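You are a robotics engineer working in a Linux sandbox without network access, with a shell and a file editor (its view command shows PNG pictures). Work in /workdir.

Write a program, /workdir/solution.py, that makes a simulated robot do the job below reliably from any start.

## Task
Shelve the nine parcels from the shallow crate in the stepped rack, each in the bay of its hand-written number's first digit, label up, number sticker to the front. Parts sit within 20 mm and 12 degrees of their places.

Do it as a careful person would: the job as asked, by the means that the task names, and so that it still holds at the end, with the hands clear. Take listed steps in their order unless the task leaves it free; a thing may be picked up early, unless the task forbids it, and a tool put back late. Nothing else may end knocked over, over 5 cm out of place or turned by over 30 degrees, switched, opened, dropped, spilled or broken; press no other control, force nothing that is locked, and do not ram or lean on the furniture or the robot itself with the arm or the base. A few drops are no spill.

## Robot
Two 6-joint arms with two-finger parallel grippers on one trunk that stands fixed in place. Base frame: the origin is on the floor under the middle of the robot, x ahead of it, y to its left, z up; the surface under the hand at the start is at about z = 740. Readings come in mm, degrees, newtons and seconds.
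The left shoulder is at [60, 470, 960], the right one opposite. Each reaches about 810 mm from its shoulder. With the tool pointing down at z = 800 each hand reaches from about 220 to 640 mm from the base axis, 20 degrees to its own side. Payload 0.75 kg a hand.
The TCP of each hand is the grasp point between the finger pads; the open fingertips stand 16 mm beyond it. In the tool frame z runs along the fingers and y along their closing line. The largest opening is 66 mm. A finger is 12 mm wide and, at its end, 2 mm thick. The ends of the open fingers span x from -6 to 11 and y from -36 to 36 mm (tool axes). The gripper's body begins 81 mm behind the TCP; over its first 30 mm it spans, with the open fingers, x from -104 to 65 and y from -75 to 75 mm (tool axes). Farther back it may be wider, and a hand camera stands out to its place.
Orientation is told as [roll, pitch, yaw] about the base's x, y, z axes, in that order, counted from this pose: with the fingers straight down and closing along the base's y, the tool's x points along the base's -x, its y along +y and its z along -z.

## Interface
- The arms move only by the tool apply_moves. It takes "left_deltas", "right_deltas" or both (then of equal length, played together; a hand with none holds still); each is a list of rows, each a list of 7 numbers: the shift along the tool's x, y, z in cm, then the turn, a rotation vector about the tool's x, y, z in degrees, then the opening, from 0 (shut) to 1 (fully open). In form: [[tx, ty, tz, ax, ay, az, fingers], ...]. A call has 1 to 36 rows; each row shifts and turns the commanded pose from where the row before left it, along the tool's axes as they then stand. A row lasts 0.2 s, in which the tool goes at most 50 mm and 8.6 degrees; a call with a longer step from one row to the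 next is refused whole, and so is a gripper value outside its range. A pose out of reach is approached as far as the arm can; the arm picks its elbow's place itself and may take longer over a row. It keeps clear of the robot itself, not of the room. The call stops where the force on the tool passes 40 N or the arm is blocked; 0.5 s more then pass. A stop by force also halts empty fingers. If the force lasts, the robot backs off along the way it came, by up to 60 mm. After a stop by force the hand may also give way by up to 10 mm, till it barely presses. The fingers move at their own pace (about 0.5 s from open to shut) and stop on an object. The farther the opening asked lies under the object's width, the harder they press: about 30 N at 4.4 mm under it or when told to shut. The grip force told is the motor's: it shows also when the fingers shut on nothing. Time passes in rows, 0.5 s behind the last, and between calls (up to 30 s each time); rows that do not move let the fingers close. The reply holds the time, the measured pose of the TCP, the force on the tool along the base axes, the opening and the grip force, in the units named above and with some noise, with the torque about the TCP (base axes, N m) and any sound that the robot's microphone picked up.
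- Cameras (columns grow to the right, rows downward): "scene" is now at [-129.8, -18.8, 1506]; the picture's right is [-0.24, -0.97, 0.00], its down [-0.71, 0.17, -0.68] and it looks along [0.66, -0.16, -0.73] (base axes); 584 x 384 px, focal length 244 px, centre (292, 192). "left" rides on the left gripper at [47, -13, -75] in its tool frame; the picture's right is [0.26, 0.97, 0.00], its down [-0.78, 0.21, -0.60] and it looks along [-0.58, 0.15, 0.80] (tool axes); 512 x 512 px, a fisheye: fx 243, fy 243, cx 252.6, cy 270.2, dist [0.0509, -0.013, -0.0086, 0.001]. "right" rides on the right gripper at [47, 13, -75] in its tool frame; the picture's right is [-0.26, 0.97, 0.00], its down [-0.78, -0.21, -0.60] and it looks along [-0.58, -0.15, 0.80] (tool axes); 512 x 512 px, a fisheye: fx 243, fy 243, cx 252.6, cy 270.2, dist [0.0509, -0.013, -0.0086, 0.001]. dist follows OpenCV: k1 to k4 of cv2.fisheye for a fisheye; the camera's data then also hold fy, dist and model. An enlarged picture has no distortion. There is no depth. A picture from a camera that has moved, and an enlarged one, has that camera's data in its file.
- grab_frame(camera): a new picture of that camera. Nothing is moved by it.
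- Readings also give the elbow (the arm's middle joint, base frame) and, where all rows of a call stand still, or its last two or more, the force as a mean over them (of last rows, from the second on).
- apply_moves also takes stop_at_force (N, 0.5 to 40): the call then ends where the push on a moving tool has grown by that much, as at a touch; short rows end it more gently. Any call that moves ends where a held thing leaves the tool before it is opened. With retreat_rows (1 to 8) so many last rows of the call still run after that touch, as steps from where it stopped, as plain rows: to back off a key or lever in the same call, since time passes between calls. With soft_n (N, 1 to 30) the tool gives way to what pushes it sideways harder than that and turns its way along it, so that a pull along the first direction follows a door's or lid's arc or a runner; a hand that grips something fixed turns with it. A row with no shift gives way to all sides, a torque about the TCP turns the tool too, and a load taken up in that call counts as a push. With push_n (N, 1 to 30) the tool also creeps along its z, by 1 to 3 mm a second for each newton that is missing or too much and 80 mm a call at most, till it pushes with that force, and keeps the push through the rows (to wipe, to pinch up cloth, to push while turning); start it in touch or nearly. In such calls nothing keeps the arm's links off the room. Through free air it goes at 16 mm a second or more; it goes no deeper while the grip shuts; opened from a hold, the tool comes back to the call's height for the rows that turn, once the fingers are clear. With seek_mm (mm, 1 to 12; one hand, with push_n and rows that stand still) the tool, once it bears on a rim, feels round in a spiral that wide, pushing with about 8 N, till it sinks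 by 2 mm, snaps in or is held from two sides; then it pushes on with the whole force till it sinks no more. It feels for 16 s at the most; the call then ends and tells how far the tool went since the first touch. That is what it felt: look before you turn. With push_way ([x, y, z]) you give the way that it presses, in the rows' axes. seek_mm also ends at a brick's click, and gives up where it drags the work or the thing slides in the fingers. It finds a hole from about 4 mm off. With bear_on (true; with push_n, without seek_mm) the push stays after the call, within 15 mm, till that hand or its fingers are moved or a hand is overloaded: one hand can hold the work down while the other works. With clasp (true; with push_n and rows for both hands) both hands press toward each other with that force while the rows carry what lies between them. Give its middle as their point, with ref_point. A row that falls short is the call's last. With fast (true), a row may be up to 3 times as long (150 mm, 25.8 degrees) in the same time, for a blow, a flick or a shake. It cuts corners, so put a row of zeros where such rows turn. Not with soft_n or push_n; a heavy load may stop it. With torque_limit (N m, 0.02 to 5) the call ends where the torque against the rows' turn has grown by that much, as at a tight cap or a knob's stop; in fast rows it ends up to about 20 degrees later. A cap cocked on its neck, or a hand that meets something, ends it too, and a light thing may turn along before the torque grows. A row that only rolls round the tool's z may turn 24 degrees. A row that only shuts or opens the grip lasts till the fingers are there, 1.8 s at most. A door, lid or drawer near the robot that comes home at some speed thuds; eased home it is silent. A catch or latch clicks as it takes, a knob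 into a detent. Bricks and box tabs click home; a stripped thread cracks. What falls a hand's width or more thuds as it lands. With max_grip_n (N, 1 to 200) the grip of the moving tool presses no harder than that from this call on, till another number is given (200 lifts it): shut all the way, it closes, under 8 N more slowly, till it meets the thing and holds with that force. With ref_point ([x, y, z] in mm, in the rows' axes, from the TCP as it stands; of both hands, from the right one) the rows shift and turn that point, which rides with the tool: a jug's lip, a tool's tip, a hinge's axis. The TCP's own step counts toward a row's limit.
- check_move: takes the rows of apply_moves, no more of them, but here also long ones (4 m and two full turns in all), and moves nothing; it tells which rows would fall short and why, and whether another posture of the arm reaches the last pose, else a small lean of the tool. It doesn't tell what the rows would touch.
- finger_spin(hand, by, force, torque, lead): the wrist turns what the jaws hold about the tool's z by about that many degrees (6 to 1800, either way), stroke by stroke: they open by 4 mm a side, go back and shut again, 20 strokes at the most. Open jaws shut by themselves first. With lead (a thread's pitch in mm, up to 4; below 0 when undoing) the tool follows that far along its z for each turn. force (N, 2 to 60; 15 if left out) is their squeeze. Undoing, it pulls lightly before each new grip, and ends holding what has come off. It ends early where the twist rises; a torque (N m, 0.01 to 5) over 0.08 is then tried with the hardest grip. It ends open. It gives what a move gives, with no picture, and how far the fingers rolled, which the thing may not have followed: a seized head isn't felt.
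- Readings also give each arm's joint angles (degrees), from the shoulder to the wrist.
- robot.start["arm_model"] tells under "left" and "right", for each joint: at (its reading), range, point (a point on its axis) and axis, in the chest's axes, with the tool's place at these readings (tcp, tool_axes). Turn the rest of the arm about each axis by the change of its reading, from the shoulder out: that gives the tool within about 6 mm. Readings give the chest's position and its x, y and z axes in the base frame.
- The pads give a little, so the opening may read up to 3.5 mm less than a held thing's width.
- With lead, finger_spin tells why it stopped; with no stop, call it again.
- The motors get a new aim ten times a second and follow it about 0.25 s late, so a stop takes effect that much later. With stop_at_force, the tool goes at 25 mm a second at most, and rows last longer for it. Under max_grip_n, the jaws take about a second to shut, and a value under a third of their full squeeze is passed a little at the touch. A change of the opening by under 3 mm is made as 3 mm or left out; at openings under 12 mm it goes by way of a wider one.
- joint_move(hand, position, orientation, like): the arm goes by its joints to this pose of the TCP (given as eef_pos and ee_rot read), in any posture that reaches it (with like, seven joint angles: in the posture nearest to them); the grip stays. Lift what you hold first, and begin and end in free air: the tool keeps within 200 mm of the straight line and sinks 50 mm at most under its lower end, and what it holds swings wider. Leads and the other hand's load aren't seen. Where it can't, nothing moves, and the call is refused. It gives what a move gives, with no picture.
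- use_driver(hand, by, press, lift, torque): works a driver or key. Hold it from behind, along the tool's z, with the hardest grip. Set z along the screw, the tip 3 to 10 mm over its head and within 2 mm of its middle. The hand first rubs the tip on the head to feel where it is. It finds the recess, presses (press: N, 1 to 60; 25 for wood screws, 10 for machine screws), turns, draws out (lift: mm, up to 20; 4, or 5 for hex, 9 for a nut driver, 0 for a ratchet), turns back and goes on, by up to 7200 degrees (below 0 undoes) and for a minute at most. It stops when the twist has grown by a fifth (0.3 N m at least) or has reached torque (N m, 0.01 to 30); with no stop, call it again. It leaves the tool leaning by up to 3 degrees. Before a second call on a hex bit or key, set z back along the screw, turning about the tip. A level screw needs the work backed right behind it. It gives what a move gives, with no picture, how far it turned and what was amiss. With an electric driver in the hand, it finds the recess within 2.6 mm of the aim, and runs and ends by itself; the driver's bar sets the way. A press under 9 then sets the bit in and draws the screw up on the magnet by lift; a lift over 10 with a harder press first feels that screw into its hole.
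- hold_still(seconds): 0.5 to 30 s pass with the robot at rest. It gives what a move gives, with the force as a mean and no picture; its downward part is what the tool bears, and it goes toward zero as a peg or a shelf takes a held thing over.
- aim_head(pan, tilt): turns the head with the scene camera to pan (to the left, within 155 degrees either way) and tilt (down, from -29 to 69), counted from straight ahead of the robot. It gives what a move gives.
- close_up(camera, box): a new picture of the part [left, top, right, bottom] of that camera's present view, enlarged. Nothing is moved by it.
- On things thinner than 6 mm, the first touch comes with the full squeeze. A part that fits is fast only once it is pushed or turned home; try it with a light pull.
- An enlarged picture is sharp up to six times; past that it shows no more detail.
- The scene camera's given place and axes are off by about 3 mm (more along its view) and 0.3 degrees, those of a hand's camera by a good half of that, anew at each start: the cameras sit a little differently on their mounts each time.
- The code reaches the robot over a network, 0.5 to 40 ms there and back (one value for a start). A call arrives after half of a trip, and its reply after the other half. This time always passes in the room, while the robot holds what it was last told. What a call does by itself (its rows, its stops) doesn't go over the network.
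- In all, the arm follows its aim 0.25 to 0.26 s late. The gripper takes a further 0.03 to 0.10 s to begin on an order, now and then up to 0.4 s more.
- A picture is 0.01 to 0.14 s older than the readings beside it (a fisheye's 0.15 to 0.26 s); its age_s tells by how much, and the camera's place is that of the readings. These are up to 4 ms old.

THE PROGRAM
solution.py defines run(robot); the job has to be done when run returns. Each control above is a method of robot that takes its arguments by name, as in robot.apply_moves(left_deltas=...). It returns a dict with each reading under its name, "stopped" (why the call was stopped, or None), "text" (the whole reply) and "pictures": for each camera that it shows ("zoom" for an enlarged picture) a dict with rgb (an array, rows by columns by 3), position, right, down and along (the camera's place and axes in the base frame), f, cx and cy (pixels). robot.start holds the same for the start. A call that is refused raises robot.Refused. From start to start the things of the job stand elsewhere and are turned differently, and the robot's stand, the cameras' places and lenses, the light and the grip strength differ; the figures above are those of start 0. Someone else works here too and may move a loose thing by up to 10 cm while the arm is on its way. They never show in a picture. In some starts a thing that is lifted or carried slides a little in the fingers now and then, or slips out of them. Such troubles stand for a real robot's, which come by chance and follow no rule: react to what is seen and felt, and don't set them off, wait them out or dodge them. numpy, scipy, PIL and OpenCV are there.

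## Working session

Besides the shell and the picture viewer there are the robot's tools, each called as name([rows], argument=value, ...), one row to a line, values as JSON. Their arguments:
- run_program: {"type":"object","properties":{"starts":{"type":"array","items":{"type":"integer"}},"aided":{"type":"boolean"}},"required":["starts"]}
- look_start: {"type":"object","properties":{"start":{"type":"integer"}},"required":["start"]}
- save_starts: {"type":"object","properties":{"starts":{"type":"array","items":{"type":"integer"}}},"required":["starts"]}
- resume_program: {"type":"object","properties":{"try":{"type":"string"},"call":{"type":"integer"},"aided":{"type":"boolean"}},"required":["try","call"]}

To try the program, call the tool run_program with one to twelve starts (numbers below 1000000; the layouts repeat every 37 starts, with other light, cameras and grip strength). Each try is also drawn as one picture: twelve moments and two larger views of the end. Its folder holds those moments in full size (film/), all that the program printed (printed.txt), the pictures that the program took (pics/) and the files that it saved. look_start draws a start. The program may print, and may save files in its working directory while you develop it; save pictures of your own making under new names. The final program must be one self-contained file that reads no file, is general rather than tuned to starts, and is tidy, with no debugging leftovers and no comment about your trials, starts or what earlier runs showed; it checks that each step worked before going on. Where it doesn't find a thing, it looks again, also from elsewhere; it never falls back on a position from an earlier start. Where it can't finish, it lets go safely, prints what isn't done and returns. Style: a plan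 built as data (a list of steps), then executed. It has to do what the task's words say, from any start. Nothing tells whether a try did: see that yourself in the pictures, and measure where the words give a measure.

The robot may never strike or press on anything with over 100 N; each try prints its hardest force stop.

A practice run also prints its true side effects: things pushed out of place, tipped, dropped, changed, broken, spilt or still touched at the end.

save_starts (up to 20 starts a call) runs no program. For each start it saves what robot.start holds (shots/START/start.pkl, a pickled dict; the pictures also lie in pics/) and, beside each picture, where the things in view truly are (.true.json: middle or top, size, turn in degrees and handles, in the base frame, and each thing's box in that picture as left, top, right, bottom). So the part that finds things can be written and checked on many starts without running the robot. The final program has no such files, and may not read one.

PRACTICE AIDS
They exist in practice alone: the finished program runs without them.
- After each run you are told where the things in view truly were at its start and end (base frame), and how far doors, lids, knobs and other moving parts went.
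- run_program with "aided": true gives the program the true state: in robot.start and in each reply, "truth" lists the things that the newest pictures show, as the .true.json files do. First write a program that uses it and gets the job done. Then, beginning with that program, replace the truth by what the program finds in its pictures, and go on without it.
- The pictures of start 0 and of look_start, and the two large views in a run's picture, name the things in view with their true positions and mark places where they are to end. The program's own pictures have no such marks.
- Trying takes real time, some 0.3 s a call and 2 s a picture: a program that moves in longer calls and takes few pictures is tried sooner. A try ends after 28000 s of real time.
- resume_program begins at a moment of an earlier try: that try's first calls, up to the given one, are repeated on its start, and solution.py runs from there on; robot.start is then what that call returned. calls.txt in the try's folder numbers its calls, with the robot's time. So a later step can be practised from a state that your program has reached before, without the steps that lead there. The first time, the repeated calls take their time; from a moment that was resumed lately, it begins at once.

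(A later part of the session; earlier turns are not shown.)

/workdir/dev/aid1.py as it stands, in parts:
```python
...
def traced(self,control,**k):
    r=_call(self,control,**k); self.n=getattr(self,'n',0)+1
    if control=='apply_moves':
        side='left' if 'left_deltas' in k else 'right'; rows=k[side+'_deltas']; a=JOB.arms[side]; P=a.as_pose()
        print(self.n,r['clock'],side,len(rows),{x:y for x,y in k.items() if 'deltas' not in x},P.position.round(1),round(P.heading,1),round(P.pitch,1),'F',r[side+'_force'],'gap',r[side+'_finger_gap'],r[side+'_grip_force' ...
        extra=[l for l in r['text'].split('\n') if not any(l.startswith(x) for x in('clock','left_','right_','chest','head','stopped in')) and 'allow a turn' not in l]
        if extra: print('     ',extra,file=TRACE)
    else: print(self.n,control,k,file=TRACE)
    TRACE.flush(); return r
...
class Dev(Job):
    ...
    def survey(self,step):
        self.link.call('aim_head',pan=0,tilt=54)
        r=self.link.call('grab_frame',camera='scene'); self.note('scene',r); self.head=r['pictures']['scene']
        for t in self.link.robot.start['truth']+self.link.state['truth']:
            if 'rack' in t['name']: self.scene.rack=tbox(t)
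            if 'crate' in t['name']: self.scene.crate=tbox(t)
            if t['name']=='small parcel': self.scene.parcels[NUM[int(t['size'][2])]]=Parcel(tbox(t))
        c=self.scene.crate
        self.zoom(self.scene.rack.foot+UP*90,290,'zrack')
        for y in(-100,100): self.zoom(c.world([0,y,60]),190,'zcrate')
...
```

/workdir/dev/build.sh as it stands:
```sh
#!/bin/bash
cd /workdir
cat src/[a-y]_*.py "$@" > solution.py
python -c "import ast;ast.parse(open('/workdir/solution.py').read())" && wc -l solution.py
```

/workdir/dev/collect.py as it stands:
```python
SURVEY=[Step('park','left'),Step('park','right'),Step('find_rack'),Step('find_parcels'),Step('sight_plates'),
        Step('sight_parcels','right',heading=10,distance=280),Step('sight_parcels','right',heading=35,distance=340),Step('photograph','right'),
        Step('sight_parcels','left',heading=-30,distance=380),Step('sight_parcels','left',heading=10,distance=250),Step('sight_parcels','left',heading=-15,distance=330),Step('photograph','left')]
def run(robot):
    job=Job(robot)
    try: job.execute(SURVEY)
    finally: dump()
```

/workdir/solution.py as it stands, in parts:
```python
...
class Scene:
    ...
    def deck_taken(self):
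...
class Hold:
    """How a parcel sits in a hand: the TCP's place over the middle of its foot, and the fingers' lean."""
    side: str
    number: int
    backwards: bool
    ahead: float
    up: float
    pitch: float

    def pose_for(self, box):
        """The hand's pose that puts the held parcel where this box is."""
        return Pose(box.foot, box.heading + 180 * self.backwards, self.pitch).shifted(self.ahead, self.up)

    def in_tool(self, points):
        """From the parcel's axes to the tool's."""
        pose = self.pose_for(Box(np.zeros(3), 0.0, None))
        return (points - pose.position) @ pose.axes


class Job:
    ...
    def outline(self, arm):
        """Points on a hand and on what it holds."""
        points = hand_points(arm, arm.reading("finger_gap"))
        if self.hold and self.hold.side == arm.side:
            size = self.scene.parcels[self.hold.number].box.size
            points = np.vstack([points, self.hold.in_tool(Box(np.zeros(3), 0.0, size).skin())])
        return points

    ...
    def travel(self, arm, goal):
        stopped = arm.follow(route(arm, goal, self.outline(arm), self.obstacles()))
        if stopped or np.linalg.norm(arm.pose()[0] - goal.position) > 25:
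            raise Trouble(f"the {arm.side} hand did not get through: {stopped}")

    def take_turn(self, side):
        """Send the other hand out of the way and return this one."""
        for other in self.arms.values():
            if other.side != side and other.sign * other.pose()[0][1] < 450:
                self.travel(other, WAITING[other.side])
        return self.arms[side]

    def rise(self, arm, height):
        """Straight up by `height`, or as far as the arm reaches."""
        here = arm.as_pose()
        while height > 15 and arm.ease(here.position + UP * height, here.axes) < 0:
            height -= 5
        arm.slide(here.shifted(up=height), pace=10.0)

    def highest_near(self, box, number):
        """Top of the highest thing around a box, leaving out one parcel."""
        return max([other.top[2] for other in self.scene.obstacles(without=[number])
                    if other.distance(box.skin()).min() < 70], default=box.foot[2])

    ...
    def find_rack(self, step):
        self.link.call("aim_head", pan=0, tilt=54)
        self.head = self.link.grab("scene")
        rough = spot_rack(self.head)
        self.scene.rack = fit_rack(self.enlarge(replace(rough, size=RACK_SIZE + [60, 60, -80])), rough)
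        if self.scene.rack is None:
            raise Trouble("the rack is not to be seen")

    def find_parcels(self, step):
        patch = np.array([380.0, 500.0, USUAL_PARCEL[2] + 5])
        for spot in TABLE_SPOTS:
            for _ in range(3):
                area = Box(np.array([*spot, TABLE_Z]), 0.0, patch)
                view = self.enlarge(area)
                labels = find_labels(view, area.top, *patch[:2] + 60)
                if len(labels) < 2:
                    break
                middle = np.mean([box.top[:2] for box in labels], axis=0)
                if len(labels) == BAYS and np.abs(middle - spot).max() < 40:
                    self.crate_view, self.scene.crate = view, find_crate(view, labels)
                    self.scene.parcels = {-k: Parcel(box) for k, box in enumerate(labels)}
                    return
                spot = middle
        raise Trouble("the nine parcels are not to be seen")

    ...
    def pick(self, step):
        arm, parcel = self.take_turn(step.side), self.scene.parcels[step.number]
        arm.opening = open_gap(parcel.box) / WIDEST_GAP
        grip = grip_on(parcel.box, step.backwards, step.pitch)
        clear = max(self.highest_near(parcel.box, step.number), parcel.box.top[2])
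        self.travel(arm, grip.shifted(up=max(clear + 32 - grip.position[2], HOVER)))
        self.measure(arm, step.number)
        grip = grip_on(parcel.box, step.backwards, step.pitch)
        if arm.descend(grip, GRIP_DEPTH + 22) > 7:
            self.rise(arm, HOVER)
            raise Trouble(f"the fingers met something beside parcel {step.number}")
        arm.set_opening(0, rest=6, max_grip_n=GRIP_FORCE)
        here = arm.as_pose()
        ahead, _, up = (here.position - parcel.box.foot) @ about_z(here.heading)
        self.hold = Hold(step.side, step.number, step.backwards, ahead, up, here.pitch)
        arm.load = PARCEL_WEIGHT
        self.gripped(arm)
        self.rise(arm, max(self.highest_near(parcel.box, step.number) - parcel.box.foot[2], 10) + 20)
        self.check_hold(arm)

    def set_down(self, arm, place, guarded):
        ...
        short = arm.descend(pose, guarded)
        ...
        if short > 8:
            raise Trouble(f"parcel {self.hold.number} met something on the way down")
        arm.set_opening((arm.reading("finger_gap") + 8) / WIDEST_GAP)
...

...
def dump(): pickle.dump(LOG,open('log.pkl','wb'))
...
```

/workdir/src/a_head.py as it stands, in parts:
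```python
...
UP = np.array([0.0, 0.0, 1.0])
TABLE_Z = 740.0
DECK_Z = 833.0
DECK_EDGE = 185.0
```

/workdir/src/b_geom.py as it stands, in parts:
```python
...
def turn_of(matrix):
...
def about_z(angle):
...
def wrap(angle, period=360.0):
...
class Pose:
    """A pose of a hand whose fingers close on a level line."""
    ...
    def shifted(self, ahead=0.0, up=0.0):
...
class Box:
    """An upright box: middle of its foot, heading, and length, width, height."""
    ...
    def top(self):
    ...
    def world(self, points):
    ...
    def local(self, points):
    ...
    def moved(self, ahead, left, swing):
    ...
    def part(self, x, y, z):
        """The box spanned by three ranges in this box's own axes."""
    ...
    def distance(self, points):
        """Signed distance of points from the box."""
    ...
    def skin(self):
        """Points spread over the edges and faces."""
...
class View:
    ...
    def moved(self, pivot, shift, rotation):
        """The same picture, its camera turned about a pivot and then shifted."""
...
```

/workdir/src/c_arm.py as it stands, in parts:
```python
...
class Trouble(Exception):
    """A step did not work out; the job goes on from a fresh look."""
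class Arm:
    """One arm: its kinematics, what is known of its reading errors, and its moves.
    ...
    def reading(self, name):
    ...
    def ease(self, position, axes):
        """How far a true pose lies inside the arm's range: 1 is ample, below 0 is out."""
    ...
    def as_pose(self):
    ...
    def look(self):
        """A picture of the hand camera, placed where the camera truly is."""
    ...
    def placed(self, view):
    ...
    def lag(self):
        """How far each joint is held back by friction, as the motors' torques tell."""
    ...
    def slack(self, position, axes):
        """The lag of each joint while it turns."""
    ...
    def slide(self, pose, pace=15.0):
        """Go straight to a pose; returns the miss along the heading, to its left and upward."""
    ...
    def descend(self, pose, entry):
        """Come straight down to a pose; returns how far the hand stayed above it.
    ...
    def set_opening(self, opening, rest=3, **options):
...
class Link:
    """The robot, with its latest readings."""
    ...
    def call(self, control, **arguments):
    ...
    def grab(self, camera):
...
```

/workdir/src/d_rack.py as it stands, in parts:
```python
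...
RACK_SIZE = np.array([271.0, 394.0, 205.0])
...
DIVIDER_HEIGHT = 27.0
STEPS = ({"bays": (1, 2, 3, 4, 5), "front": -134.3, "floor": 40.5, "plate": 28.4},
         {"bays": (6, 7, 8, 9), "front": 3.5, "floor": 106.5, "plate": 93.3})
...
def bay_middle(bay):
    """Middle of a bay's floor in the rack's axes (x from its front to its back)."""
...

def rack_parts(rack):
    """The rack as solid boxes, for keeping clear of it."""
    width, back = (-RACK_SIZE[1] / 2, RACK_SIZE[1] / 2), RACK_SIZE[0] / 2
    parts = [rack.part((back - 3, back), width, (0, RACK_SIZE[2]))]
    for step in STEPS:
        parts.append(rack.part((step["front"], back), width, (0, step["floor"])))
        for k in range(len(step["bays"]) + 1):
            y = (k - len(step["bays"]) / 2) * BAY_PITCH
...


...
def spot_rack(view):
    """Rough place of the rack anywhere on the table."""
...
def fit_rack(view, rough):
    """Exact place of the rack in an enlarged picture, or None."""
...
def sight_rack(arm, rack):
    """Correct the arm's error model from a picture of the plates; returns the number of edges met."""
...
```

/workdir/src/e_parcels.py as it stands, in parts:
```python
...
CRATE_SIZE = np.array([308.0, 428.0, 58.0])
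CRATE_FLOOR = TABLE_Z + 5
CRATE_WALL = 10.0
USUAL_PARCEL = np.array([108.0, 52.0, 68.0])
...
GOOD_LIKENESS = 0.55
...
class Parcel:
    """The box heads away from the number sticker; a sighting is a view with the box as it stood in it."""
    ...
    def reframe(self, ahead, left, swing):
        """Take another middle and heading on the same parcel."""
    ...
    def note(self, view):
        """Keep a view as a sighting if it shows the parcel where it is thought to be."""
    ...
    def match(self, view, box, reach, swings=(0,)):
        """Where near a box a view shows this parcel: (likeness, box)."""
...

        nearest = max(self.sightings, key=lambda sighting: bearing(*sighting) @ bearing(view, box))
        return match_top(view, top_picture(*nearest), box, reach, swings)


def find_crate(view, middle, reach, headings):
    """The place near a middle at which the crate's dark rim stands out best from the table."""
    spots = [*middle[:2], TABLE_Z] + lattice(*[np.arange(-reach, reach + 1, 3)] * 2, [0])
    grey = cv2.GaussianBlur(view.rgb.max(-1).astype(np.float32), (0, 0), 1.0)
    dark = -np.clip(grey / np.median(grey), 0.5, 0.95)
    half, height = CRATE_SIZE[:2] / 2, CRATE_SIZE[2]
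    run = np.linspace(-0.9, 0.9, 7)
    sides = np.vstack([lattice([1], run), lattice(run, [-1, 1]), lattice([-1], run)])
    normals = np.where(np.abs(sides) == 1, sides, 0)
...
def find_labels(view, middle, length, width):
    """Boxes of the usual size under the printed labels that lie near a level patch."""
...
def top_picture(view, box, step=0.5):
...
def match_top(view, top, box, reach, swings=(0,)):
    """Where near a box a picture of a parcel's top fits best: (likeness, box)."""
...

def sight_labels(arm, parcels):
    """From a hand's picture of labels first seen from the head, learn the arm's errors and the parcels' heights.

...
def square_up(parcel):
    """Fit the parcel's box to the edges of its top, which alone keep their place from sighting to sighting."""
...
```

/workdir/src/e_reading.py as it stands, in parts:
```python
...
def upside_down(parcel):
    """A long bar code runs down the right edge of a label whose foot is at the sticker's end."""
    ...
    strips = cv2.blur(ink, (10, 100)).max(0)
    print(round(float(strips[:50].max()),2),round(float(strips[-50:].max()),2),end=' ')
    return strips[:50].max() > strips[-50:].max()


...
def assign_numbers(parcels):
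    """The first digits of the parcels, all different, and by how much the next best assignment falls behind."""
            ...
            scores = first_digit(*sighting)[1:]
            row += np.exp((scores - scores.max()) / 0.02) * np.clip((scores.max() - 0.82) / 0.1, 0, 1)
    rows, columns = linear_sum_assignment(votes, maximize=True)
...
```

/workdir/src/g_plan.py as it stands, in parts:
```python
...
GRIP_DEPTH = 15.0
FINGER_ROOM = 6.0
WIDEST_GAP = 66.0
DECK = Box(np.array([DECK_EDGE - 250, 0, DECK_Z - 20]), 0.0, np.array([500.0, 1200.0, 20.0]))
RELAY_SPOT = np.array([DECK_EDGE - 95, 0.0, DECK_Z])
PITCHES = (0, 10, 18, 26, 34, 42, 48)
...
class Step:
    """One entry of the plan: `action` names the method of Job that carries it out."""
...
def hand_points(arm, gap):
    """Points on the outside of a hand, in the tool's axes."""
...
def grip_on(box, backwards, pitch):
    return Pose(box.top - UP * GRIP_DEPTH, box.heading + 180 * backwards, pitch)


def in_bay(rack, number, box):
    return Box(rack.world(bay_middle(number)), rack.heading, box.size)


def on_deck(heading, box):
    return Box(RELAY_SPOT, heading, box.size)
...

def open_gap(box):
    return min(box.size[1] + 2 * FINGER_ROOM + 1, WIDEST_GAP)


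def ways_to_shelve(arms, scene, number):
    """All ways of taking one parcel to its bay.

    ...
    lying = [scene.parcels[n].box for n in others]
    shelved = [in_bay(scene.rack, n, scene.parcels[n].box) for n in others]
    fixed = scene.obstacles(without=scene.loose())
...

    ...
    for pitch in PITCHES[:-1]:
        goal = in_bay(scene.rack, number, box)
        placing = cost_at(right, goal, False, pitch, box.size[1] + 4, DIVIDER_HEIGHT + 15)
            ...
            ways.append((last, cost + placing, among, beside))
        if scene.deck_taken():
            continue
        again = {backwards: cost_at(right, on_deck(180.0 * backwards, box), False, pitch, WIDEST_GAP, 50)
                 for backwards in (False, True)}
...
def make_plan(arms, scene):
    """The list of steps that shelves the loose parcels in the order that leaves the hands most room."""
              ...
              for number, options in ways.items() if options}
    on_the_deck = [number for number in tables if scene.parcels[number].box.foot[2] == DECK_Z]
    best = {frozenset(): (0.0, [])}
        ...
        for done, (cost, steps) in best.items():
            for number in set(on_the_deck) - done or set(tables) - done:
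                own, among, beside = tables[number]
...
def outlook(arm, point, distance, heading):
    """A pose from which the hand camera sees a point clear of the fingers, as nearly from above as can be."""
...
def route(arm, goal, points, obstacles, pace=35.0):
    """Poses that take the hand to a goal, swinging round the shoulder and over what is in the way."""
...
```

```bash
cd /workdir && python - <<'E'
s=open('/workdir/src/e_reading.py').read()
s=s.replace("    print(round(float(strips[:50].max()),2),round(float(strips[-50:].max()),2),end=' ')\n","")
s=s.replace("np.clip((scores.max() - 0.82) / 0.1, 0, 1)","np.clip((scores.max() - 0.86) / 0.07, 0, 1)")
open('/workdir/src/e_reading.py','w').write(s)
s=open('/workdir/src/e_parcels.py').read()
s=s.replace('''        return match_top(view, top_picture(*nearest), box, reach, swings)
''','''        return match_top(view, top_picture(*nearest), box, reach, swings)

    def locate(self, view, reach):
        """Like `match` near the present box, with the level of the top taken from the size of its print."""
        likeness, box = self.match(view, self.box, reach, range(-12, 13, 4))
        for step in (6.0, 2.0):
            likeness, box = max((self.match(view, at_level(box, view.position, box.foot[2] + rise), 3,
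                                            (-step / 4, 0, step / 4)) for rise in step * np.arange(-2, 3)),
                                key=lambda match: match[0])
        return likeness, box
''')
s=s.replace('''def sight_labels(''','''def at_level(box, eye, level):
    """A box with its foot at another level, its top kept on the line of sight from an eye."""
    return replace(box, foot=box.foot + (box.top - eye) * (level - box.foot[2]) / (box.top - eye)[2])


def sight_labels(''')
open('/workdir/src/e_parcels.py','w').write(s)
E
cat > src/f_scene.py <<'E'


# ---------------------------------------------------------------- what is known of the room

DECK = Box(np.array([DECK_EDGE - 250, 0, DECK_Z - 20]), 0.0, np.array([500.0, 1200.0, 20.0]))
PLACE_TOLERANCE = np.array([13.0, 9.0, 14.0])
TURN_TOLERANCE = 8.0


@dataclass
class Scene:
    rack: Box = None
    crate: Box = None
    parcels: dict = field(default_factory=dict)

    def loose(self):
        return [number for number, parcel in self.parcels.items() if not parcel.shelved]

    def crate_top(self):
        return TABLE_Z + CRATE_SIZE[2]

    def on_deck(self):
        return [number for number, parcel in self.parcels.items() if DECK.distance(parcel.box.foot) < 15]

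    def in_bay(self, number):
        """Where a parcel belongs."""
        return Box(self.rack.world(bay_middle(number)), self.rack.heading, self.parcels[number].box.size)

    def sits_right(self, number, box):
        bay = self.in_bay(number)
        return (np.abs(bay.local(box.foot)) < PLACE_TOLERANCE).all() and abs(wrap(box.heading - bay.heading)) < TURN_TOLERANCE

    def settled(self, box, eye):
        """A box slid along the line of sight from an eye till it stands on the rack, deck, crate or table."""
        half, floor = CRATE_SIZE[:2] / 2, (0, CRATE_FLOOR - TABLE_Z)
        for support in (*rack_steps(self.rack)[::-1], DECK, self.crate.part(half[0] * SPAN, half[1] * SPAN, floor)):
            standing = at_level(box, eye, support.top[2])
            if support.distance(standing.foot) < 1:
                return standing
        return at_level(box, eye, TABLE_Z)

    def obstacles(self, without=()):
        boxes = [DECK, *rack_parts(self.rack)]
        (x, y), height = CRATE_SIZE[:2] / 2, (0, CRATE_SIZE[2])
        for sign in SPAN:
            boxes.append(self.crate.part((sign * x, sign * (x - CRATE_WALL)), (-y, y), height))
            boxes.append(self.crate.part((-x, x), (sign * y, sign * (y - CRATE_WALL)), height))
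        return boxes + [parcel.box for number, parcel in self.parcels.items() if number not in without]

    def highest_near(self, box, number):
        """Top of the highest thing around a box, leaving out one parcel."""
        return max([other.top[2] for other in self.obstacles(without=[number]) if other.distance(box.skin()).min() < 70],
                   default=box.foot[2])

    def recognise(self, view, box, numbers):
        """Which of some parcels a label in a view looks most like."""
        return max(numbers, key=lambda number: self.parcels[number].match(view, replace(box), 6, (-2, 0, 2))[0])
E
python - <<'E'
s=open('/workdir/src/a_head.py').read()
s=s.replace("TABLE_Z = 740.0","SPAN = np.array([-1.0, 1.0])\nTABLE_Z = 740.0")
open('/workdir/src/a_head.py','w').write(s)
s=open('/workdir/src/d_rack.py').read()
s=s.replace('''def rack_parts(rack):
    """The rack as solid boxes, for keeping clear of it."""
    width, back = (-RACK_SIZE[1] / 2, RACK_SIZE[1] / 2), RACK_SIZE[0] / 2
    parts = [rack.part((back - 3, back), width, (0, RACK_SIZE[2]))]
    for step in STEPS:
        parts.append(rack.part((step["front"], back), width, (0, step["floor"])))
''','''def rack_steps(rack):
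    return [rack.part((step["front"], RACK_SIZE[0] / 2), SPAN * RACK_SIZE[1] / 2, (0, step["floor"])) for step in STEPS]


def rack_parts(rack):
    """The rack as solid boxes, for keeping clear of it."""
    back = RACK_SIZE[0] / 2
    parts = [rack.part((back - 3, back), SPAN * RACK_SIZE[1] / 2, (0, RACK_SIZE[2])), *rack_steps(rack)]
    for step in STEPS:
''')
open('/workdir/src/d_rack.py','w').write(s)
s=open('/workdir/src/g_plan.py').read()
s=s.replace("DECK = Box(np.array([DECK_EDGE - 250, 0, DECK_Z - 20]), 0.0, np.array([500.0, 1200.0, 20.0]))\n","")
s=s.replace('''def in_bay(rack, number, box):
    return Box(rack.world(bay_middle(number)), rack.heading, box.size)


''','')
s=s.replace("[in_bay(scene.rack, n, scene.parcels[n].box) for n in others]","[scene.in_bay(n) for n in others]").replace("goal = in_bay(scene.rack, number, box)","goal = scene.in_bay(number)")
s=s.replace("if scene.deck_taken():\n            continue\n","if number in scene.on_deck() and (\"right\", False, pitch) in picks:\n            continue\n")
s=s.replace("on_the_deck = [number for number in tables if scene.parcels[number].box.foot[2] == DECK_Z]","on_the_deck = set(scene.on_deck()) & set(tables)").replace("set(on_the_deck) - done","on_the_deck - done")
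s=s.replace("return Pose(box.top - UP * GRIP_DEPTH,","return Pose(box.top - UP * min(GRIP_DEPTH, box.size[2] - 47),")
s=s.replace('''def open_gap(box):
    return min(box.size[1] + 2 * FINGER_ROOM + 1, WIDEST_GAP)


''','').replace("open_gap(box)","WIDEST_GAP").replace("FINGER_ROOM = 6.0\n","")
open('/workdir/src/g_plan.py','w').write(s)
E
cat > src/h_job.py <<'E'


# ---------------------------------------------------------------- doing the job

PARKING = {"left": Pose(np.array([280.0, 600.0, 1100.0]), 0, 0), "right": Pose(np.array([280.0, -700.0, 1100.0]), 0, 0)}
WAITING = {"left": Pose(np.array([330.0, 470.0, 1040.0]), 0, 0), "right": Pose(np.array([330.0, -470.0, 1040.0]), 0, 0)}
TABLE_SPOTS = ((470, 130), (470, 400), (470, -140), (300, 130))
BAYS = 9
GRIP_FORCE = 14.0
PARCEL_WEIGHT = 1.6
HOVER = 60.0
PRESS = 6.0


@dataclass
class Hold:
    """How a parcel sits in a hand: the TCP's place over the middle of its foot, and the fingers' lean."""
    side: str
    number: int
    backwards: bool
    ahead: float
    up: float
    pitch: float

    def pose_for(self, box):
        """The hand's pose that puts the held parcel where this box is."""
        return Pose(box.foot, box.heading + 180 * self.backwards, self.pitch).shifted(self.ahead, self.up)

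    def in_tool(self, points):
        """From the parcel's axes to the tool's."""
        pose = self.pose_for(Box(np.zeros(3), 0.0, None))
        return (points - pose.position) @ pose.axes


class Job:
    def __init__(self, robot):
        self.link = Link(robot)
        self.arms = {side: Arm(self.link, side) for side in ("left", "right")}
        self.scene = Scene()
        self.hold = None
        self.head = None

    def execute(self, steps):
        for step in steps:
            getattr(self, step.action)(step)

    # moves

    def outline(self, arm):
        """Points on a hand and on what it holds."""
        points = hand_points(arm, arm.reading("finger_gap"))
        if self.hold and self.hold.side == arm.side:
            size = self.scene.parcels[self.hold.number].box.size
            points = np.vstack([points, self.hold.in_tool(Box(np.zeros(3), 0.0, size).skin())])
        return points

    def obstacles(self):
        return self.scene.obstacles(without=[self.hold.number] if self.hold else [])

    def travel(self, arm, goal):
        stopped = arm.follow(route(arm, goal, self.outline(arm), self.obstacles()))
        if stopped or np.linalg.norm(arm.pose()[0] - goal.position) > 25:
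            raise Trouble(f"the {arm.side} hand did not get through: {stopped}")

    def take_turn(self, side):
        """Send the other hand out of the way and return this one."""
        for other in self.arms.values():
            if other.side != side and other.sign * other.pose()[0][1] < 450:
                self.travel(other, WAITING[other.side])
        return self.arms[side]

    def rise(self, arm, height):
        """Straight up by `height`, or as far as the arm reaches."""
        here = arm.as_pose()
        while height > 15 and arm.ease(here.position + UP * height, here.axes) < 0:
            height -= 5
        arm.slide(here.shifted(up=height), pace=10.0)

    # steps

    def park(self, step):
        arm, goal = self.arms[step.side], PARKING[step.side]
        if self.scene.rack is None:
            arm.slide(goal, pace=35.0)
        else:
            self.travel(arm, goal)

    def enlarge(self, box):
        return self.link.enlarge("scene", self.head, box.skin())

    def find_rack(self, step):
        self.link.call("aim_head", pan=0, tilt=54)
        self.head = self.link.grab("scene")
        rough = spot_rack(self.head)
        self.scene.rack = fit_rack(self.enlarge(replace(rough, size=RACK_SIZE + [60, 60, -80])), rough)
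        if self.scene.rack is None:
            raise Trouble("the rack is not to be seen")

    def find_parcels(self, step):
        patch = np.array([380.0, 500.0, USUAL_PARCEL[2] + 5])
        for spot in TABLE_SPOTS:
            for _ in range(3):
                area = Box(np.array([*spot, TABLE_Z]), 0.0, patch)
                view = self.enlarge(area)
                labels = find_labels(view, area.top, *patch[:2] + 60)
                if len(labels) < 2:
                    break
                middle = np.mean([box.top[:2] for box in labels], axis=0)
                if len(labels) == BAYS and np.abs(middle - spot).max() < 40:
                    headings = np.median([box.heading for box in labels]) + np.arange(-8, 9)
                    self.scene.crate = find_crate(view, middle, 45, headings)
                    self.scene.parcels = {-k: Parcel(box, [(view, box)]) for k, box in enumerate(labels)}
                    return
                spot = middle
        raise Trouble("the nine parcels are not to be seen")

    def sight_parcels(self, step):
        arm, crate = self.take_turn(step.side), self.scene.crate
        self.travel(arm, outlook(arm, crate.top + UP * 15, step.distance, step.heading))
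        sight_labels(arm, list(self.scene.parcels.values()))

    def photograph(self, step):
        arm = self.arms[step.side]
        view = arm.look()
        for parcel in self.scene.parcels.values():
            corners = parcel.box.part((-70, 70), (-42, 42), (parcel.box.size[2],) * 2).skin()
            parcel.note(arm.placed(self.link.enlarge(arm.side, view, corners)))

    def read_labels(self, step):
        parcels = list(self.scene.parcels.values())
        for parcel in parcels:
            square_up(parcel)
            parcel.reframe(0, 0, 180 * upside_down(parcel))
        numbers, lead = assign_numbers(parcels)
        if lead < 0.5:
            raise Trouble("the numbers are not clear")
        self.scene.parcels = dict(zip(numbers, parcels))

    def sight_plates(self, step):
        arm, rack = self.arms["right"], self.scene.rack
        for x, y, z, heading, pitch in ((-110, 0, 260, 0, 12), (-100, -110, 220, 20, 20),
                                        (-40, 120, 250, -20, 5), (-90, 150, 210, 10, 25)):
            pose = Pose(rack.world([x, y, z]), rack.heading + heading, pitch)
            while arm.ease(pose.position, pose.axes) < 0.3:
                pose = replace(pose, position=pose.position + (WAITING["right"].position - pose.position) * 0.1)
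            self.travel(arm, pose)
            sight_rack(arm, rack)

    def measure(self, arm, number):
        """A parcel's box as a hand above it sees it."""
        view = arm.look()
        likeness, box = self.scene.parcels[number].locate(view, 22)
        if likeness < GOOD_LIKENESS or self.scene.recognise(view, box, self.scene.parcels) != number:
            raise Trouble(f"parcel {number} is not where it was")
        return box

    def check_hold(self, arm):
        arm.look()
        if not 38 < arm.reading("finger_gap") < 62:
            raise Trouble(f"parcel {self.hold.number} is not in the hand")

    def pick(self, step):
        arm, parcel = self.take_turn(step.side), self.scene.parcels[step.number]
        arm.opening = 1.0
        grip = grip_on(parcel.box, step.backwards, step.pitch)
        clear = max(self.scene.highest_near(parcel.box, step.number), parcel.box.top[2])
        self.travel(arm, grip.shifted(up=max(clear + 32 - grip.position[2], HOVER)))
        seen = self.measure(arm, step.number)
        if arm.descend(grip_on(seen, step.backwards, step.pitch), GRIP_DEPTH + 22) > 7:
            self.rise(arm, HOVER)
            raise Trouble(f"the fingers met something beside parcel {step.number}")
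        arm.set_opening(0, rest=6, max_grip_n=GRIP_FORCE)
        here = arm.as_pose()
        ahead, _, up = (here.position - seen.foot) @ about_z(here.heading)
        self.hold = Hold(step.side, step.number, step.backwards, ahead, up, here.pitch)
        arm.load = PARCEL_WEIGHT
        self.check_hold(arm)
        self.rise(arm, max(self.scene.highest_near(parcel.box, step.number) - parcel.box.foot[2], 10) + 20)
        self.check_hold(arm)

    def set_down(self, arm, place, guarded):
        parcel = self.scene.parcels[self.hold.number]
        pose = self.hold.pose_for(place)
        short = arm.descend(pose.shifted(up=-PRESS), guarded + PRESS) - PRESS
        if short > 14:
            raise Trouble(f"parcel {self.hold.number} met something on the way down")
        for depth in (2 * PRESS, 3 * PRESS):
            if short < PRESS + 2.5 - depth:
                short = arm.slide(pose.shifted(up=-depth), pace=4.0)[2] - depth
        arm.set_opening((arm.reading("finger_gap") + 8) / WIDEST_GAP)
        parcel.box, self.hold, arm.load = place, None, 0.0
        self.rise(arm, HOVER + 10)

    def relay(self, step):
        arm = self.take_turn(step.side)
        place = on_deck(step.heading, self.scene.parcels[step.number].box)
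        self.travel(arm, self.hold.pose_for(place).shifted(up=30))
        self.check_hold(arm)
        self.set_down(arm, place, 8)

    def shelve(self, step):
        arm, parcel = self.take_turn(step.side), self.scene.parcels[step.number]
        place = self.scene.in_bay(step.number).moved(-2, 0, 0)
        self.travel(arm, self.hold.pose_for(place).shifted(up=DIVIDER_HEIGHT + 28))
        sight_rack(arm, self.scene.rack)
        self.check_hold(arm)
        self.set_down(arm, place, DIVIDER_HEIGHT + 5)
        parcel.box = self.measure(arm, step.number)
        parcel.shelved = True
E
cat > dev/hook.py <<'E'


import pickle, copy, time
np.set_printoptions(suppress=True,linewidth=200,precision=1)
NUM={61:1,77:2,57:3,69:4,65:5,81:6,73:7,59:8,55:9}
def tbox(t): return Box(np.array([*t['centre'][:2],t['centre'][2]-t['size'][2]/2],float),t['yaw']+90,np.array(t['size'],float)[[1,0,2]])
LOG=[]; TRACE=open('trace.txt','w'); JOB=None; TRUE={}
def T(*a): print(*a,file=TRACE); TRACE.flush()
_call=Link.call; _init=Job.__init__; _execute=Job.execute; _follow=Arm.follow
def init(self,robot):
    global JOB
    _init(self,robot); JOB=self; LOG.append(('start',{},dict(robot.start),None))
def traced(self,control,**k):
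    r=_call(self,control,**k)
    extra=None
    if r.get('pictures'):
        extra=copy.deepcopy(dict(errors={s:(a.errors,a.covariance) for s,a in JOB.arms.items()},hold=JOB.hold and {a:b for a,b in vars(JOB.hold).items() if not isinstance(b,(View,np.ndarray))},boxes={n:vars(p.box) for n,p in JOB.scene.parcels.items()},rack=JOB.scene.rack and vars(JOB.scene.rack),step=getattr(JOB,'now',None) and vars(JOB.now)))
    LOG.append((control,k,dict(r),extra)); n=len(LOG)-1
    if control=='apply_moves':
        side='left' if 'left_deltas' in k else 'right'; rows=k[side+'_deltas']; a=JOB.arms[side]; P=a.as_pose()
        T(n,r['clock'],side,len(rows),{x:y for x,y in k.items() if 'deltas' not in x} or '',P.position,round(P.heading,1),round(P.pitch,1),'F',r[side+'_force'],'gap',r[side+'_finger_gap'],r[side+'_grip_force'],r['stopped'] or '')
        extra=[l for l in r['text'].split('\n') if not any(l.startswith(x) for x in('clock','left_','right_','chest','head','stopped in')) and 'allow a turn' not in l]
        if extra: T('   TEXT',extra)
    else: T(n,control,k)
    if r.get('pictures'):
        for t in r.get('truth') or []:
            key=NUM.get(int(t['size'][2])) if t['name']=='small parcel' else t['name'] if 'parcel' in t['name'] else None
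            if key is None: continue
            now=np.array([*t['centre'],t['yaw'],t['tilt']])
            if key in TRUE and np.abs(now-TRUE[key]).max()>2.5:
                T('      TRUTH',key,TRUE[key],'->',now)
            TRUE[key]=now
        if JOB.hold and JOB.hold.number in TRUE and r.get('truth') and k.get('camera')==JOB.hold.side:
            p,a=JOB.arms[JOB.hold.side].pose(); size=JOB.scene.parcels[JOB.hold.number].box.size
            T('      HELD true-think',(TRUE[JOB.hold.number][:3]-(p+a@JOB.hold.in_tool(UP*size[2]/2)))@about_z(JOB.arms[JOB.hold.side].as_pose().heading),'tilt',TRUE[JOB.hold.number][4])
    return r
def execute(self,steps):
    for s in steps: T('--',*[v for v in vars(s).values()]); self.now=s; _execute(self,[s])
def follow(self,poses,**k):
    r=_follow(self,poses,**k)
    if poses:
        p,a=self.pose(); T('        miss',((p-poses[-1][0])@about_z(self.as_pose().heading)),turn_of(a@poses[-1][1].T),(self.lag()/(self.slack(p,a)+1e-9)))
    return r
Link.call=traced; Job.__init__=init; Job.execute=execute; Arm.follow=follow
def spy(name,show=lambda r,*a: r):
    f=globals()[name]
    def g(*a,**k):
        r=f(*a,**k); T('      '+name.upper(),show(r,*a)); return r
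    globals()[name]=g
spy('sight_rack'); spy('sight_labels'); spy('assign_numbers')
spy('make_plan',lambda r,*a:[(s.side[0],s.action,s.number,s.backwards,s.pitch) for s in r if s.action=='pick'])
_locate=Parcel.locate
def locate(self,view,reach):
    l,b=_locate(self,view,reach); T('      LOCATE',round(l,2),'shift',self.box.local(b.foot),round(wrap(b.heading-self.box.heading),1)); return l,b
Parcel.locate=locate
_run=run
def run(robot):
    t0=time.process_time()
    try: _run(robot)
    finally:
        pickle.dump(LOG,open('log.pkl','wb')); T('cpu',time.process_time()-t0)
E
cat > src/i_run.py <<'E'


SURVEY = [Step("park", "left"), Step("park", "right"), Step("find_rack"), Step("find_parcels"), Step("sight_plates"),
          Step("sight_parcels", "right", heading=10, distance=280), Step("sight_parcels", "right", heading=35, distance=340),
          Step("sight_parcels", "left", heading=-30, distance=380), Step("sight_parcels", "left", heading=10, distance=250),
          Step("sight_parcels", "left", heading=-15, distance=330), Step("photograph", "left"), Step("read_labels")]


def run(robot):
    job = Job(robot)
    try:
        job.execute(SURVEY)
        job.execute(make_plan(job.arms, job.scene))
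        job.execute(SURVEY[:3])
    except Trouble as trouble:
        print(trouble)
        job.link.grab("scene")
E
sed -i '/^exec(open(.\/workdir\/dev\/collect.py/d' dev/logkit.py; dev/build.sh dev/hook.py
```

```text
1387 solution.py
```

run_program(starts=[3,29], aided=true)

```text
start 3: the program ran to its end; ended at 602 s after 332 calls; force stops 0; side effects: none; picture: runs/017_start3/film.png
truly, at the start (base frame, mm): small parcel middle [515.0, 209.0, 776.0], turned -94.0 degrees; small parcel middle [372.0, 180.0, 784.0], turned 89.0 degrees; small parcel middle [522.0, 397.0, 774.0], turned -92.0 degrees; small parcel middle [381.0, 422.0, 780.0], turned -94.0 degrees; small parcel middle [512.0, 115.0, 778.0], turned 89.0 degrees; small parcel middle [378.0, 341.0, 786.0], turned -92.0 degrees; small parcel middle [519.0, 303.0, 782.0], turned 86.0 degrees; small parcel middle [369.0, 100.0, 775.0], turned -91.0 degrees; small parcel middle [375.0, 261.0, 773.0], turned -92.0 degrees; stepped parcel rack middle [465.0, -225.0, 842.0], turned -90.0 degrees; shallow parcel crate middle [446.0, 258.0, 769.0], turned -92.0 degrees; battery cover middle [420.0, 545.0, 748.0], turned 3.0 degrees; battery cover middle [330.0, 545.0, 748.0], turned -3.0 degrees; battery cover middle [510.0, 545.0, 748.0], turned 1.0 degrees; handheld scanner middle [381.0, 650.0, 751.0], turned -93.0 degrees; battery cover middle [600.0, 545.0, 748.0], turned -1.0 degrees
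truly, at the end (base frame, mm): small parcel middle [396.0, -73.0, 811.0], turned -89.0 degrees; small parcel middle [398.0, -147.0, 819.0], turned -90.0 degrees; small parcel middle [397.0, -225.0, 809.0], turned -89.0 degrees; small parcel middle [396.0, -300.0, 815.0], turned -90.0 degrees; small parcel middle [395.0, -376.0, 813.0], turned -90.0 degrees; small parcel middle [534.0, -112.0, 886.0], turned -91.0 degrees; small parcel middle [519.0, 303.0, 782.0], turned 86.0 degrees; small parcel middle [369.0, 100.0, 775.0], turned -91.0 degrees; small parcel middle [375.0, 261.0, 773.0], turned -92.0 degrees; shallow parcel crate middle [446.0, 258.0, 769.0], turned -92.0 degrees; stepped parcel rack middle [465.0, -225.0, 842.0], turned -90.0 degrees
parcel 8 is not where it was

start 29: the program ran to its end; ended at 434 s after 249 calls; force stops 0; side effects: ps parcel4 is still touched; picture: runs/017_start29/film.png
truly, at the start (base frame, mm): small parcel middle [456.0, 183.0, 776.0], turned -104.0 degrees; small parcel middle [310.0, 180.0, 784.0], turned 79.0 degrees; small parcel middle [496.0, 367.0, 774.0], turned -102.0 degrees; small parcel middle [361.0, 417.0, 780.0], turned -104.0 degrees; small parcel middle [437.0, 91.0, 778.0], turned 79.0 degrees; small parcel middle [344.0, 338.0, 786.0], turned -102.0 degrees; small parcel middle [476.0, 275.0, 782.0], turned 76.0 degrees; small parcel middle [293.0, 102.0, 775.0], turned -101.0 degrees; small parcel middle [327.0, 259.0, 773.0], turned -102.0 degrees; stepped parcel rack middle [366.0, -225.0, 842.0], turned -90.0 degrees; shallow parcel crate middle [397.0, 244.0, 769.0], turned -102.0 degrees; battery cover middle [410.0, 545.0, 748.0], turned 1.0 degrees; battery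 cover middle [320.0, 545.0, 748.0], turned 3.0 degrees; battery cover middle [500.0, 545.0, 748.0], turned -1.0 degrees; battery cover middle [230.0, 545.0, 748.0], turned -3.0 degrees
truly, at the end (base frame, mm): small parcel middle [295.0, -72.0, 811.0], turned -89.0 degrees; small parcel middle [295.0, -147.0, 819.0], turned -90.0 degrees; small parcel middle [295.0, -224.0, 809.0], turned -89.0 degrees; small parcel middle [96.0, -7.0, 868.0], turned -90.0 degrees; small parcel middle [436.0, 91.0, 778.0], turned 79.0 degrees; small parcel middle [436.0, -108.0, 886.0], turned -90.0 degrees; small parcel middle [476.0, 275.0, 782.0], turned 76.0 degrees; small parcel middle [293.0, 102.0, 775.0], turned -101.0 degrees; small parcel middle [327.0, 259.0, 773.0], turned -102.0 degrees; stepped parcel rack middle [366.0, -225.0, 842.0], turned -90.0 degrees; shallow parcel crate middle [397.0, 244.0, 769.0], turned -102.0 degrees
parcel 4 met something on the way down
```

```bash
cd /workdir && grep -v '^ *miss\|^[0-9]* [0-9.]* \(left\|right\)\|grab_frame\|close_up' runs/017_start3/trace.txt | cut -c1-200 | head -150; tail -5 runs/017_start3/trace.txt
```

```text
-- park left None False 0.0 0.0 0.0
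-- park right None False 0.0 0.0 0.0
-- find_rack None None False 0.0 0.0 0.0
3 aim_head {'pan': 0, 'tilt': 54}
-- find_parcels None None False 0.0 0.0 0.0
-- sight_plates None None False 0.0 0.0 0.0
      SIGHT_RACK 168
      SIGHT_RACK 148
      SIGHT_RACK 126
      SIGHT_RACK 184
-- sight_parcels right None False 0.0 10 280
      SIGHT_LABELS 8
-- sight_parcels right None False 0.0 35 340
      SIGHT_LABELS 9
-- sight_parcels left None False 0.0 -30 380
      SIGHT_LABELS 9
-- sight_parcels left None False 0.0 10 250
      SIGHT_LABELS 8
-- sight_parcels left None False 0.0 -15 330
      SIGHT_LABELS 9
-- photograph left None False 0.0 0.0 0.0
-- read_labels None None False 0.0 0.0 0.0
      ASSIGN_NUMBERS ([8, 9, 4, 2, 6, 1, 5, 3, 7], np.float64(2.829753654702664))
      MAKE_PLAN [('l', 'pick', 1, False, 0), ('r', 'pick', 1, False, 0), ('l', 'pick', 3, False, 0), ('r', 'pick', 3, False, 0), ('l', 'pick', 2, False, 0), ('r', 'pick', 2, False, 0), ('l', 'pick', 6
-- pick left 1 False 0 0.0 0.0
      LOCATE 0.98 shift [-0.2 -0.7  0. ] 0.0
      HELD true-think [ 3.7 -0.9 -1.3] tilt 0.0
      TRUTH 1 [515. 207. 776. -94.   0.] -> [516. 206. 881. -94.   1.]
      HELD true-think [ 4.3 -0.9 -1.1] tilt 1.0
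-- relay left 1 False 0.0 0.0 0.0
      TRUTH 1 [516. 206. 881. -94.   1.] -> [ 96.   0. 889. -89.   1.]
      HELD true-think [ 3.6  0.1 -1.6] tilt 1.0
-- pick right 1 False 0 0.0 0.0
      TRUTH 1 [ 96.   0. 889. -89.   1.] -> [ 94.  -2. 864. -89.   0.]
      LOCATE 0.97 shift [ 0.5 -1.4 -4. ] -0.5
      HELD true-think [ 3.5 -1.9  2.7] tilt 0.0
      TRUTH 1 [ 94.  -3. 864. -89.   0.] -> [ 93.  -4. 894. -89.   0.]
      HELD true-think [ 3.7 -1.3  2.5] tilt 0.0
-- shelve right 1 False 0.0 0.0 0.0
      TRUTH 1 [ 93.  -4. 894. -89.   0.] -> [395. -72. 868. -89.   1.]
      HELD true-think [ 4.3 -1.3  0.5] tilt 1.0
      SIGHT_RACK 38
      HELD true-think [ 4.2 -1.7  0.8] tilt 1.0
      TRUTH 1 [395. -72. 868. -89.   1.] -> [396. -73. 811. -89.   0.]
      LOCATE 0.94 shift [ 1.3 -0.5 -2. ] 0.0
-- pick left 3 False 0 0.0 0.0
      LOCATE 0.95 shift [-2.  -0.6  0. ] 0.0
      HELD true-think [ 5.1 -0.7 -1.2] tilt 0.0
      TRUTH 3 [522. 395. 774. -92.   0.] -> [522. 394. 881. -92.   1.]
      HELD true-think [ 5.3 -1.  -1. ] tilt 1.0
-- relay left 3 False 0.0 0.0 0.0
      TRUTH 3 [522. 394. 881. -92.   1.] -> [ 95.   0. 890. -90.   1.]
      HELD true-think [ 3.7 -0.3 -1.3] tilt 1.0
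-- pick right 3 False 0 0.0 0.0
      TRUTH 3 [ 95.   0. 890. -90.   1.] -> [ 95.  -3. 862. -89.   0.]
      LOCATE 0.95 shift [ 1.1 -3.2 -6. ] -0.5
      HELD true-think [ 3.9 -2.1  4.8] tilt 0.0
      TRUTH 3 [ 95.  -4. 862. -89.   0.] -> [ 96.  -4. 894. -90.   0.]
      HELD true-think [ 4.5 -2.   4.8] tilt 0.0
-- shelve right 3 False 0.0 0.0 0.0
      TRUTH 3 [ 96.  -4. 894. -90.   0.] -> [ 393. -223.  869.  -89.    1.]
      HELD true-think [ 5.3 -1.9  3. ] tilt 1.0
      SIGHT_RACK 46
      HELD true-think [ 5.5 -2.   3.1] tilt 1.0
      TRUTH 3 [ 393. -223.  869.  -89.    1.] -> [ 397. -225.  809.  -89.    0.]
      LOCATE 0.94 shift [ 2.2 -0.4 -4. ] 0.5
-- pick left 2 False 0 0.0 0.0
      LOCATE 0.86 shift [ 0.3 -2.5  0. ] 0.0
      HELD true-think [-4.1  1.  -0.8] tilt 0.0
      TRUTH 2 [373. 182. 784.  90.   0.] -> [372. 182. 874.  89.   1.]
      HELD true-think [-3.5  0.7 -0.8] tilt 1.0
-- relay left 2 False 0.0 0.0 0.0
      TRUTH 2 [372. 182. 874.  89.   1.] -> [ 95.  -1. 900. -89.   1.]
      HELD true-think [ 2.2 -0.9 -1.3] tilt 1.0
-- pick right 2 False 0 0.0 0.0
      TRUTH 2 [ 95.  -1. 900. -89.   1.] -> [ 92.  -4. 872. -90.   0.]
      LOCATE 0.93 shift [-2.  -3.2 -2. ] 0.0
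      HELD true-think [ 5.  -2.2  1.2] tilt 0.0
      TRUTH 2 [ 93.  -5. 872. -89.   0.] -> [ 92.  -5. 902. -89.   0.]
      HELD true-think [ 4.8 -1.9  1.4] tilt 0.0
-- shelve right 2 False 0.0 0.0 0.0
      TRUTH 2 [ 92.  -5. 902. -89.   0.] -> [ 395. -148.  877.  -90.    0.]
      HELD true-think [ 5.7 -2.  -1. ] tilt 0.0
      SIGHT_RACK 29
      HELD true-think [ 5.7 -2.  -1. ] tilt 0.0
      TRUTH 2 [ 395. -148.  877.  -90.    0.] -> [ 398. -147.  819.  -90.    0.]
      LOCATE 0.95 shift [ 3.4  1.5 -2. ] 0.5
-- pick left 6 False 0 0.0 0.0
      LOCATE 0.95 shift [-1.6 -1.3  0. ] 0.0
      HELD true-think [ 3.9 -0.5 -1. ] tilt 0.0
      TRUTH 6 [378. 340. 786. -92.   0.] -> [381. 338. 887. -92.   1.]
      HELD true-think [ 4.2 -0.6 -1. ] tilt 1.0
-- relay left 6 False 0.0 0.0 0.0
      TRUTH 6 [381. 338. 887. -92.   1.] -> [ 94.   0. 899. -90.   1.]
      HELD true-think [ 3.1 -0.  -1.6] tilt 1.0
-- pick right 6 False 26 0.0 0.0
      TRUTH 6 [ 94.   0. 899. -90.   1.] -> [ 94.  -4. 874. -90.   0.]
      LOCATE 0.91 shift [ 1.3 -4.  -4. ] 1.0
      TRUTH 6 [ 94.  -4. 874. -90.   0.] -> [ 95.  -7. 874. -90.   0.]
      HELD true-think [ 3.7 -2.9  3. ] tilt 0.0
      TRUTH 6 [ 95.  -7. 874. -90.   0.] -> [ 95.  -7. 903. -90.   1.]
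      HELD true-think [ 3.5 -2.5  2.5] tilt 1.0
-- shelve right 6 False 0.0 0.0 0.0
      TRUTH 6 [ 95.  -7. 903. -90.   1.] -> [ 534. -113.  939.  -91.    1.]
      HELD true-think [ 5.1 -0.4 -0.5] tilt 1.0
      SIGHT_RACK 30
      HELD true-think [ 4.9 -0.4 -0.3] tilt 1.0
      TRUTH 6 [ 534. -113.  939.  -91.    1.] -> [ 534. -112.  886.  -91.    0.]
      LOCATE 0.89 shift [ 0.8 -1.9 -2. ] 0.0
-- pick left 4 False 0 0.0 0.0
      LOCATE 0.97 shift [-2.5 -1.7  0. ] 0.0
      TRUTH 4 [381. 422. 780. -94.   0.] -> [381. 419. 780. -92.   0.]
      HELD true-think [ 4.2 -0.4 -0.9] tilt 0.0
      TRUTH 4 [381. 419. 780. -92.   0.] -> [381. 418. 875. -92.   0.]
      HELD true-think [ 4.  -0.8 -1.2] tilt 0.0
-- relay left 4 False 0.0 0.0 0.0
      TRUTH 4 [381. 418. 875. -92.   0.] -> [ 90.   2. 890. -90.   2.]
      HELD true-think [ 2.7 -0.4 -1.5] tilt 2.0
-- pick right 4 False 0 0.0 0.0
      TRUTH 4 [ 90.   2. 890. -90.   2.] -> [ 94.  -3. 868. -90.   0.]
      LOCATE 0.93 shift [ 0.9 -2.5 -4. ] 1.0
      HELD true-think [ 3.1 -1.8  3.1] tilt 0.0
      TRUTH 4 [ 94.  -4. 868. -89.   0.] -> [ 94.  -5. 896. -89.   0.]
      HELD true-think [ 3.6 -2.9  2.6] tilt 0.0
-- shelve right 4 False 0.0 0.0 0.0
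      TRUTH 4 [ 94.  -5. 896. -89.   0.] -> [ 394. -303.  870.  -91.    1.]
      HELD true-think [ 5.4 -1.1  0.7] tilt 1.0
      SIGHT_RACK 10
      HELD true-think [ 5.4 -1.1  0.7] tilt 1.0
      TRUTH 4 [ 394. -303.  870.  -91.    1.] -> [ 396. -300.  815.  -90.    0.]
      LOCATE 0.93 shift [ 3.1  0.2 -4. ] 1.0
-- pick left 5 True 10 0.0 0.0
      LOCATE 0.96 shift [-1.3  1.1  0. ] 0.0
      HELD true-think [ 4.  -0.8 -1.5] tilt 0.0
      TRUTH 5 [512. 113. 778.  90.   0.] -> [513. 114. 861.  90.   1.]
      HELD true-think [ 4.5 -0.8 -1.7] tilt 1.0
-- relay left 5 False 0.0 180.0 0.0
      TRUTH 5 [513. 114. 861.  90.   1.] -> [ 96.   0. 896.  90.   1.]
      HELD true-think [ 3.2 -0.5 -1.3] tilt 1.0
-- pick right 5 False 0 0.0 0.0
      TRUTH 5 [ 96.   0. 896.  90.   1.] -> [ 94.  -2. 866.  91.   0.]
      LOCATE 0.95 shift [ 2.7 -1.6 -4. ] 0.5
      HELD true-think [-6.7  2.6  2.5] tilt 0.0
      TRUTH 5 [ 94.   0. 866.  91.   0.] -> [ 94.   1. 895.  91.   0.]
      HELD true-think [-7.1  2.   1.8] tilt 0.0
-- shelve right 5 False 0.0 0.0 0.0
      TRUTH 5 [ 94.   1. 895.  91.   0.] -> [ 389. -378.  871.  -90.    1.]
      HELD true-think [ 4.  -1.2  0.4] tilt 1.0
      SIGHT_RACK 5
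      HELD true-think [ 4.  -1.2  0.4] tilt 1.0
        miss [-4.2 -0.4 -2.4] [ 0.1  0.6 -0.3] [-2.5  0.7 -1.1  1.3 -1.3  0. ]
331 grab_frame {'camera': 'left'}
      LOCATE 0.54 shift [-0.6 -2.   2. ] 0.0
332 grab_frame {'camera': 'scene'}
cpu 17.451735836
```

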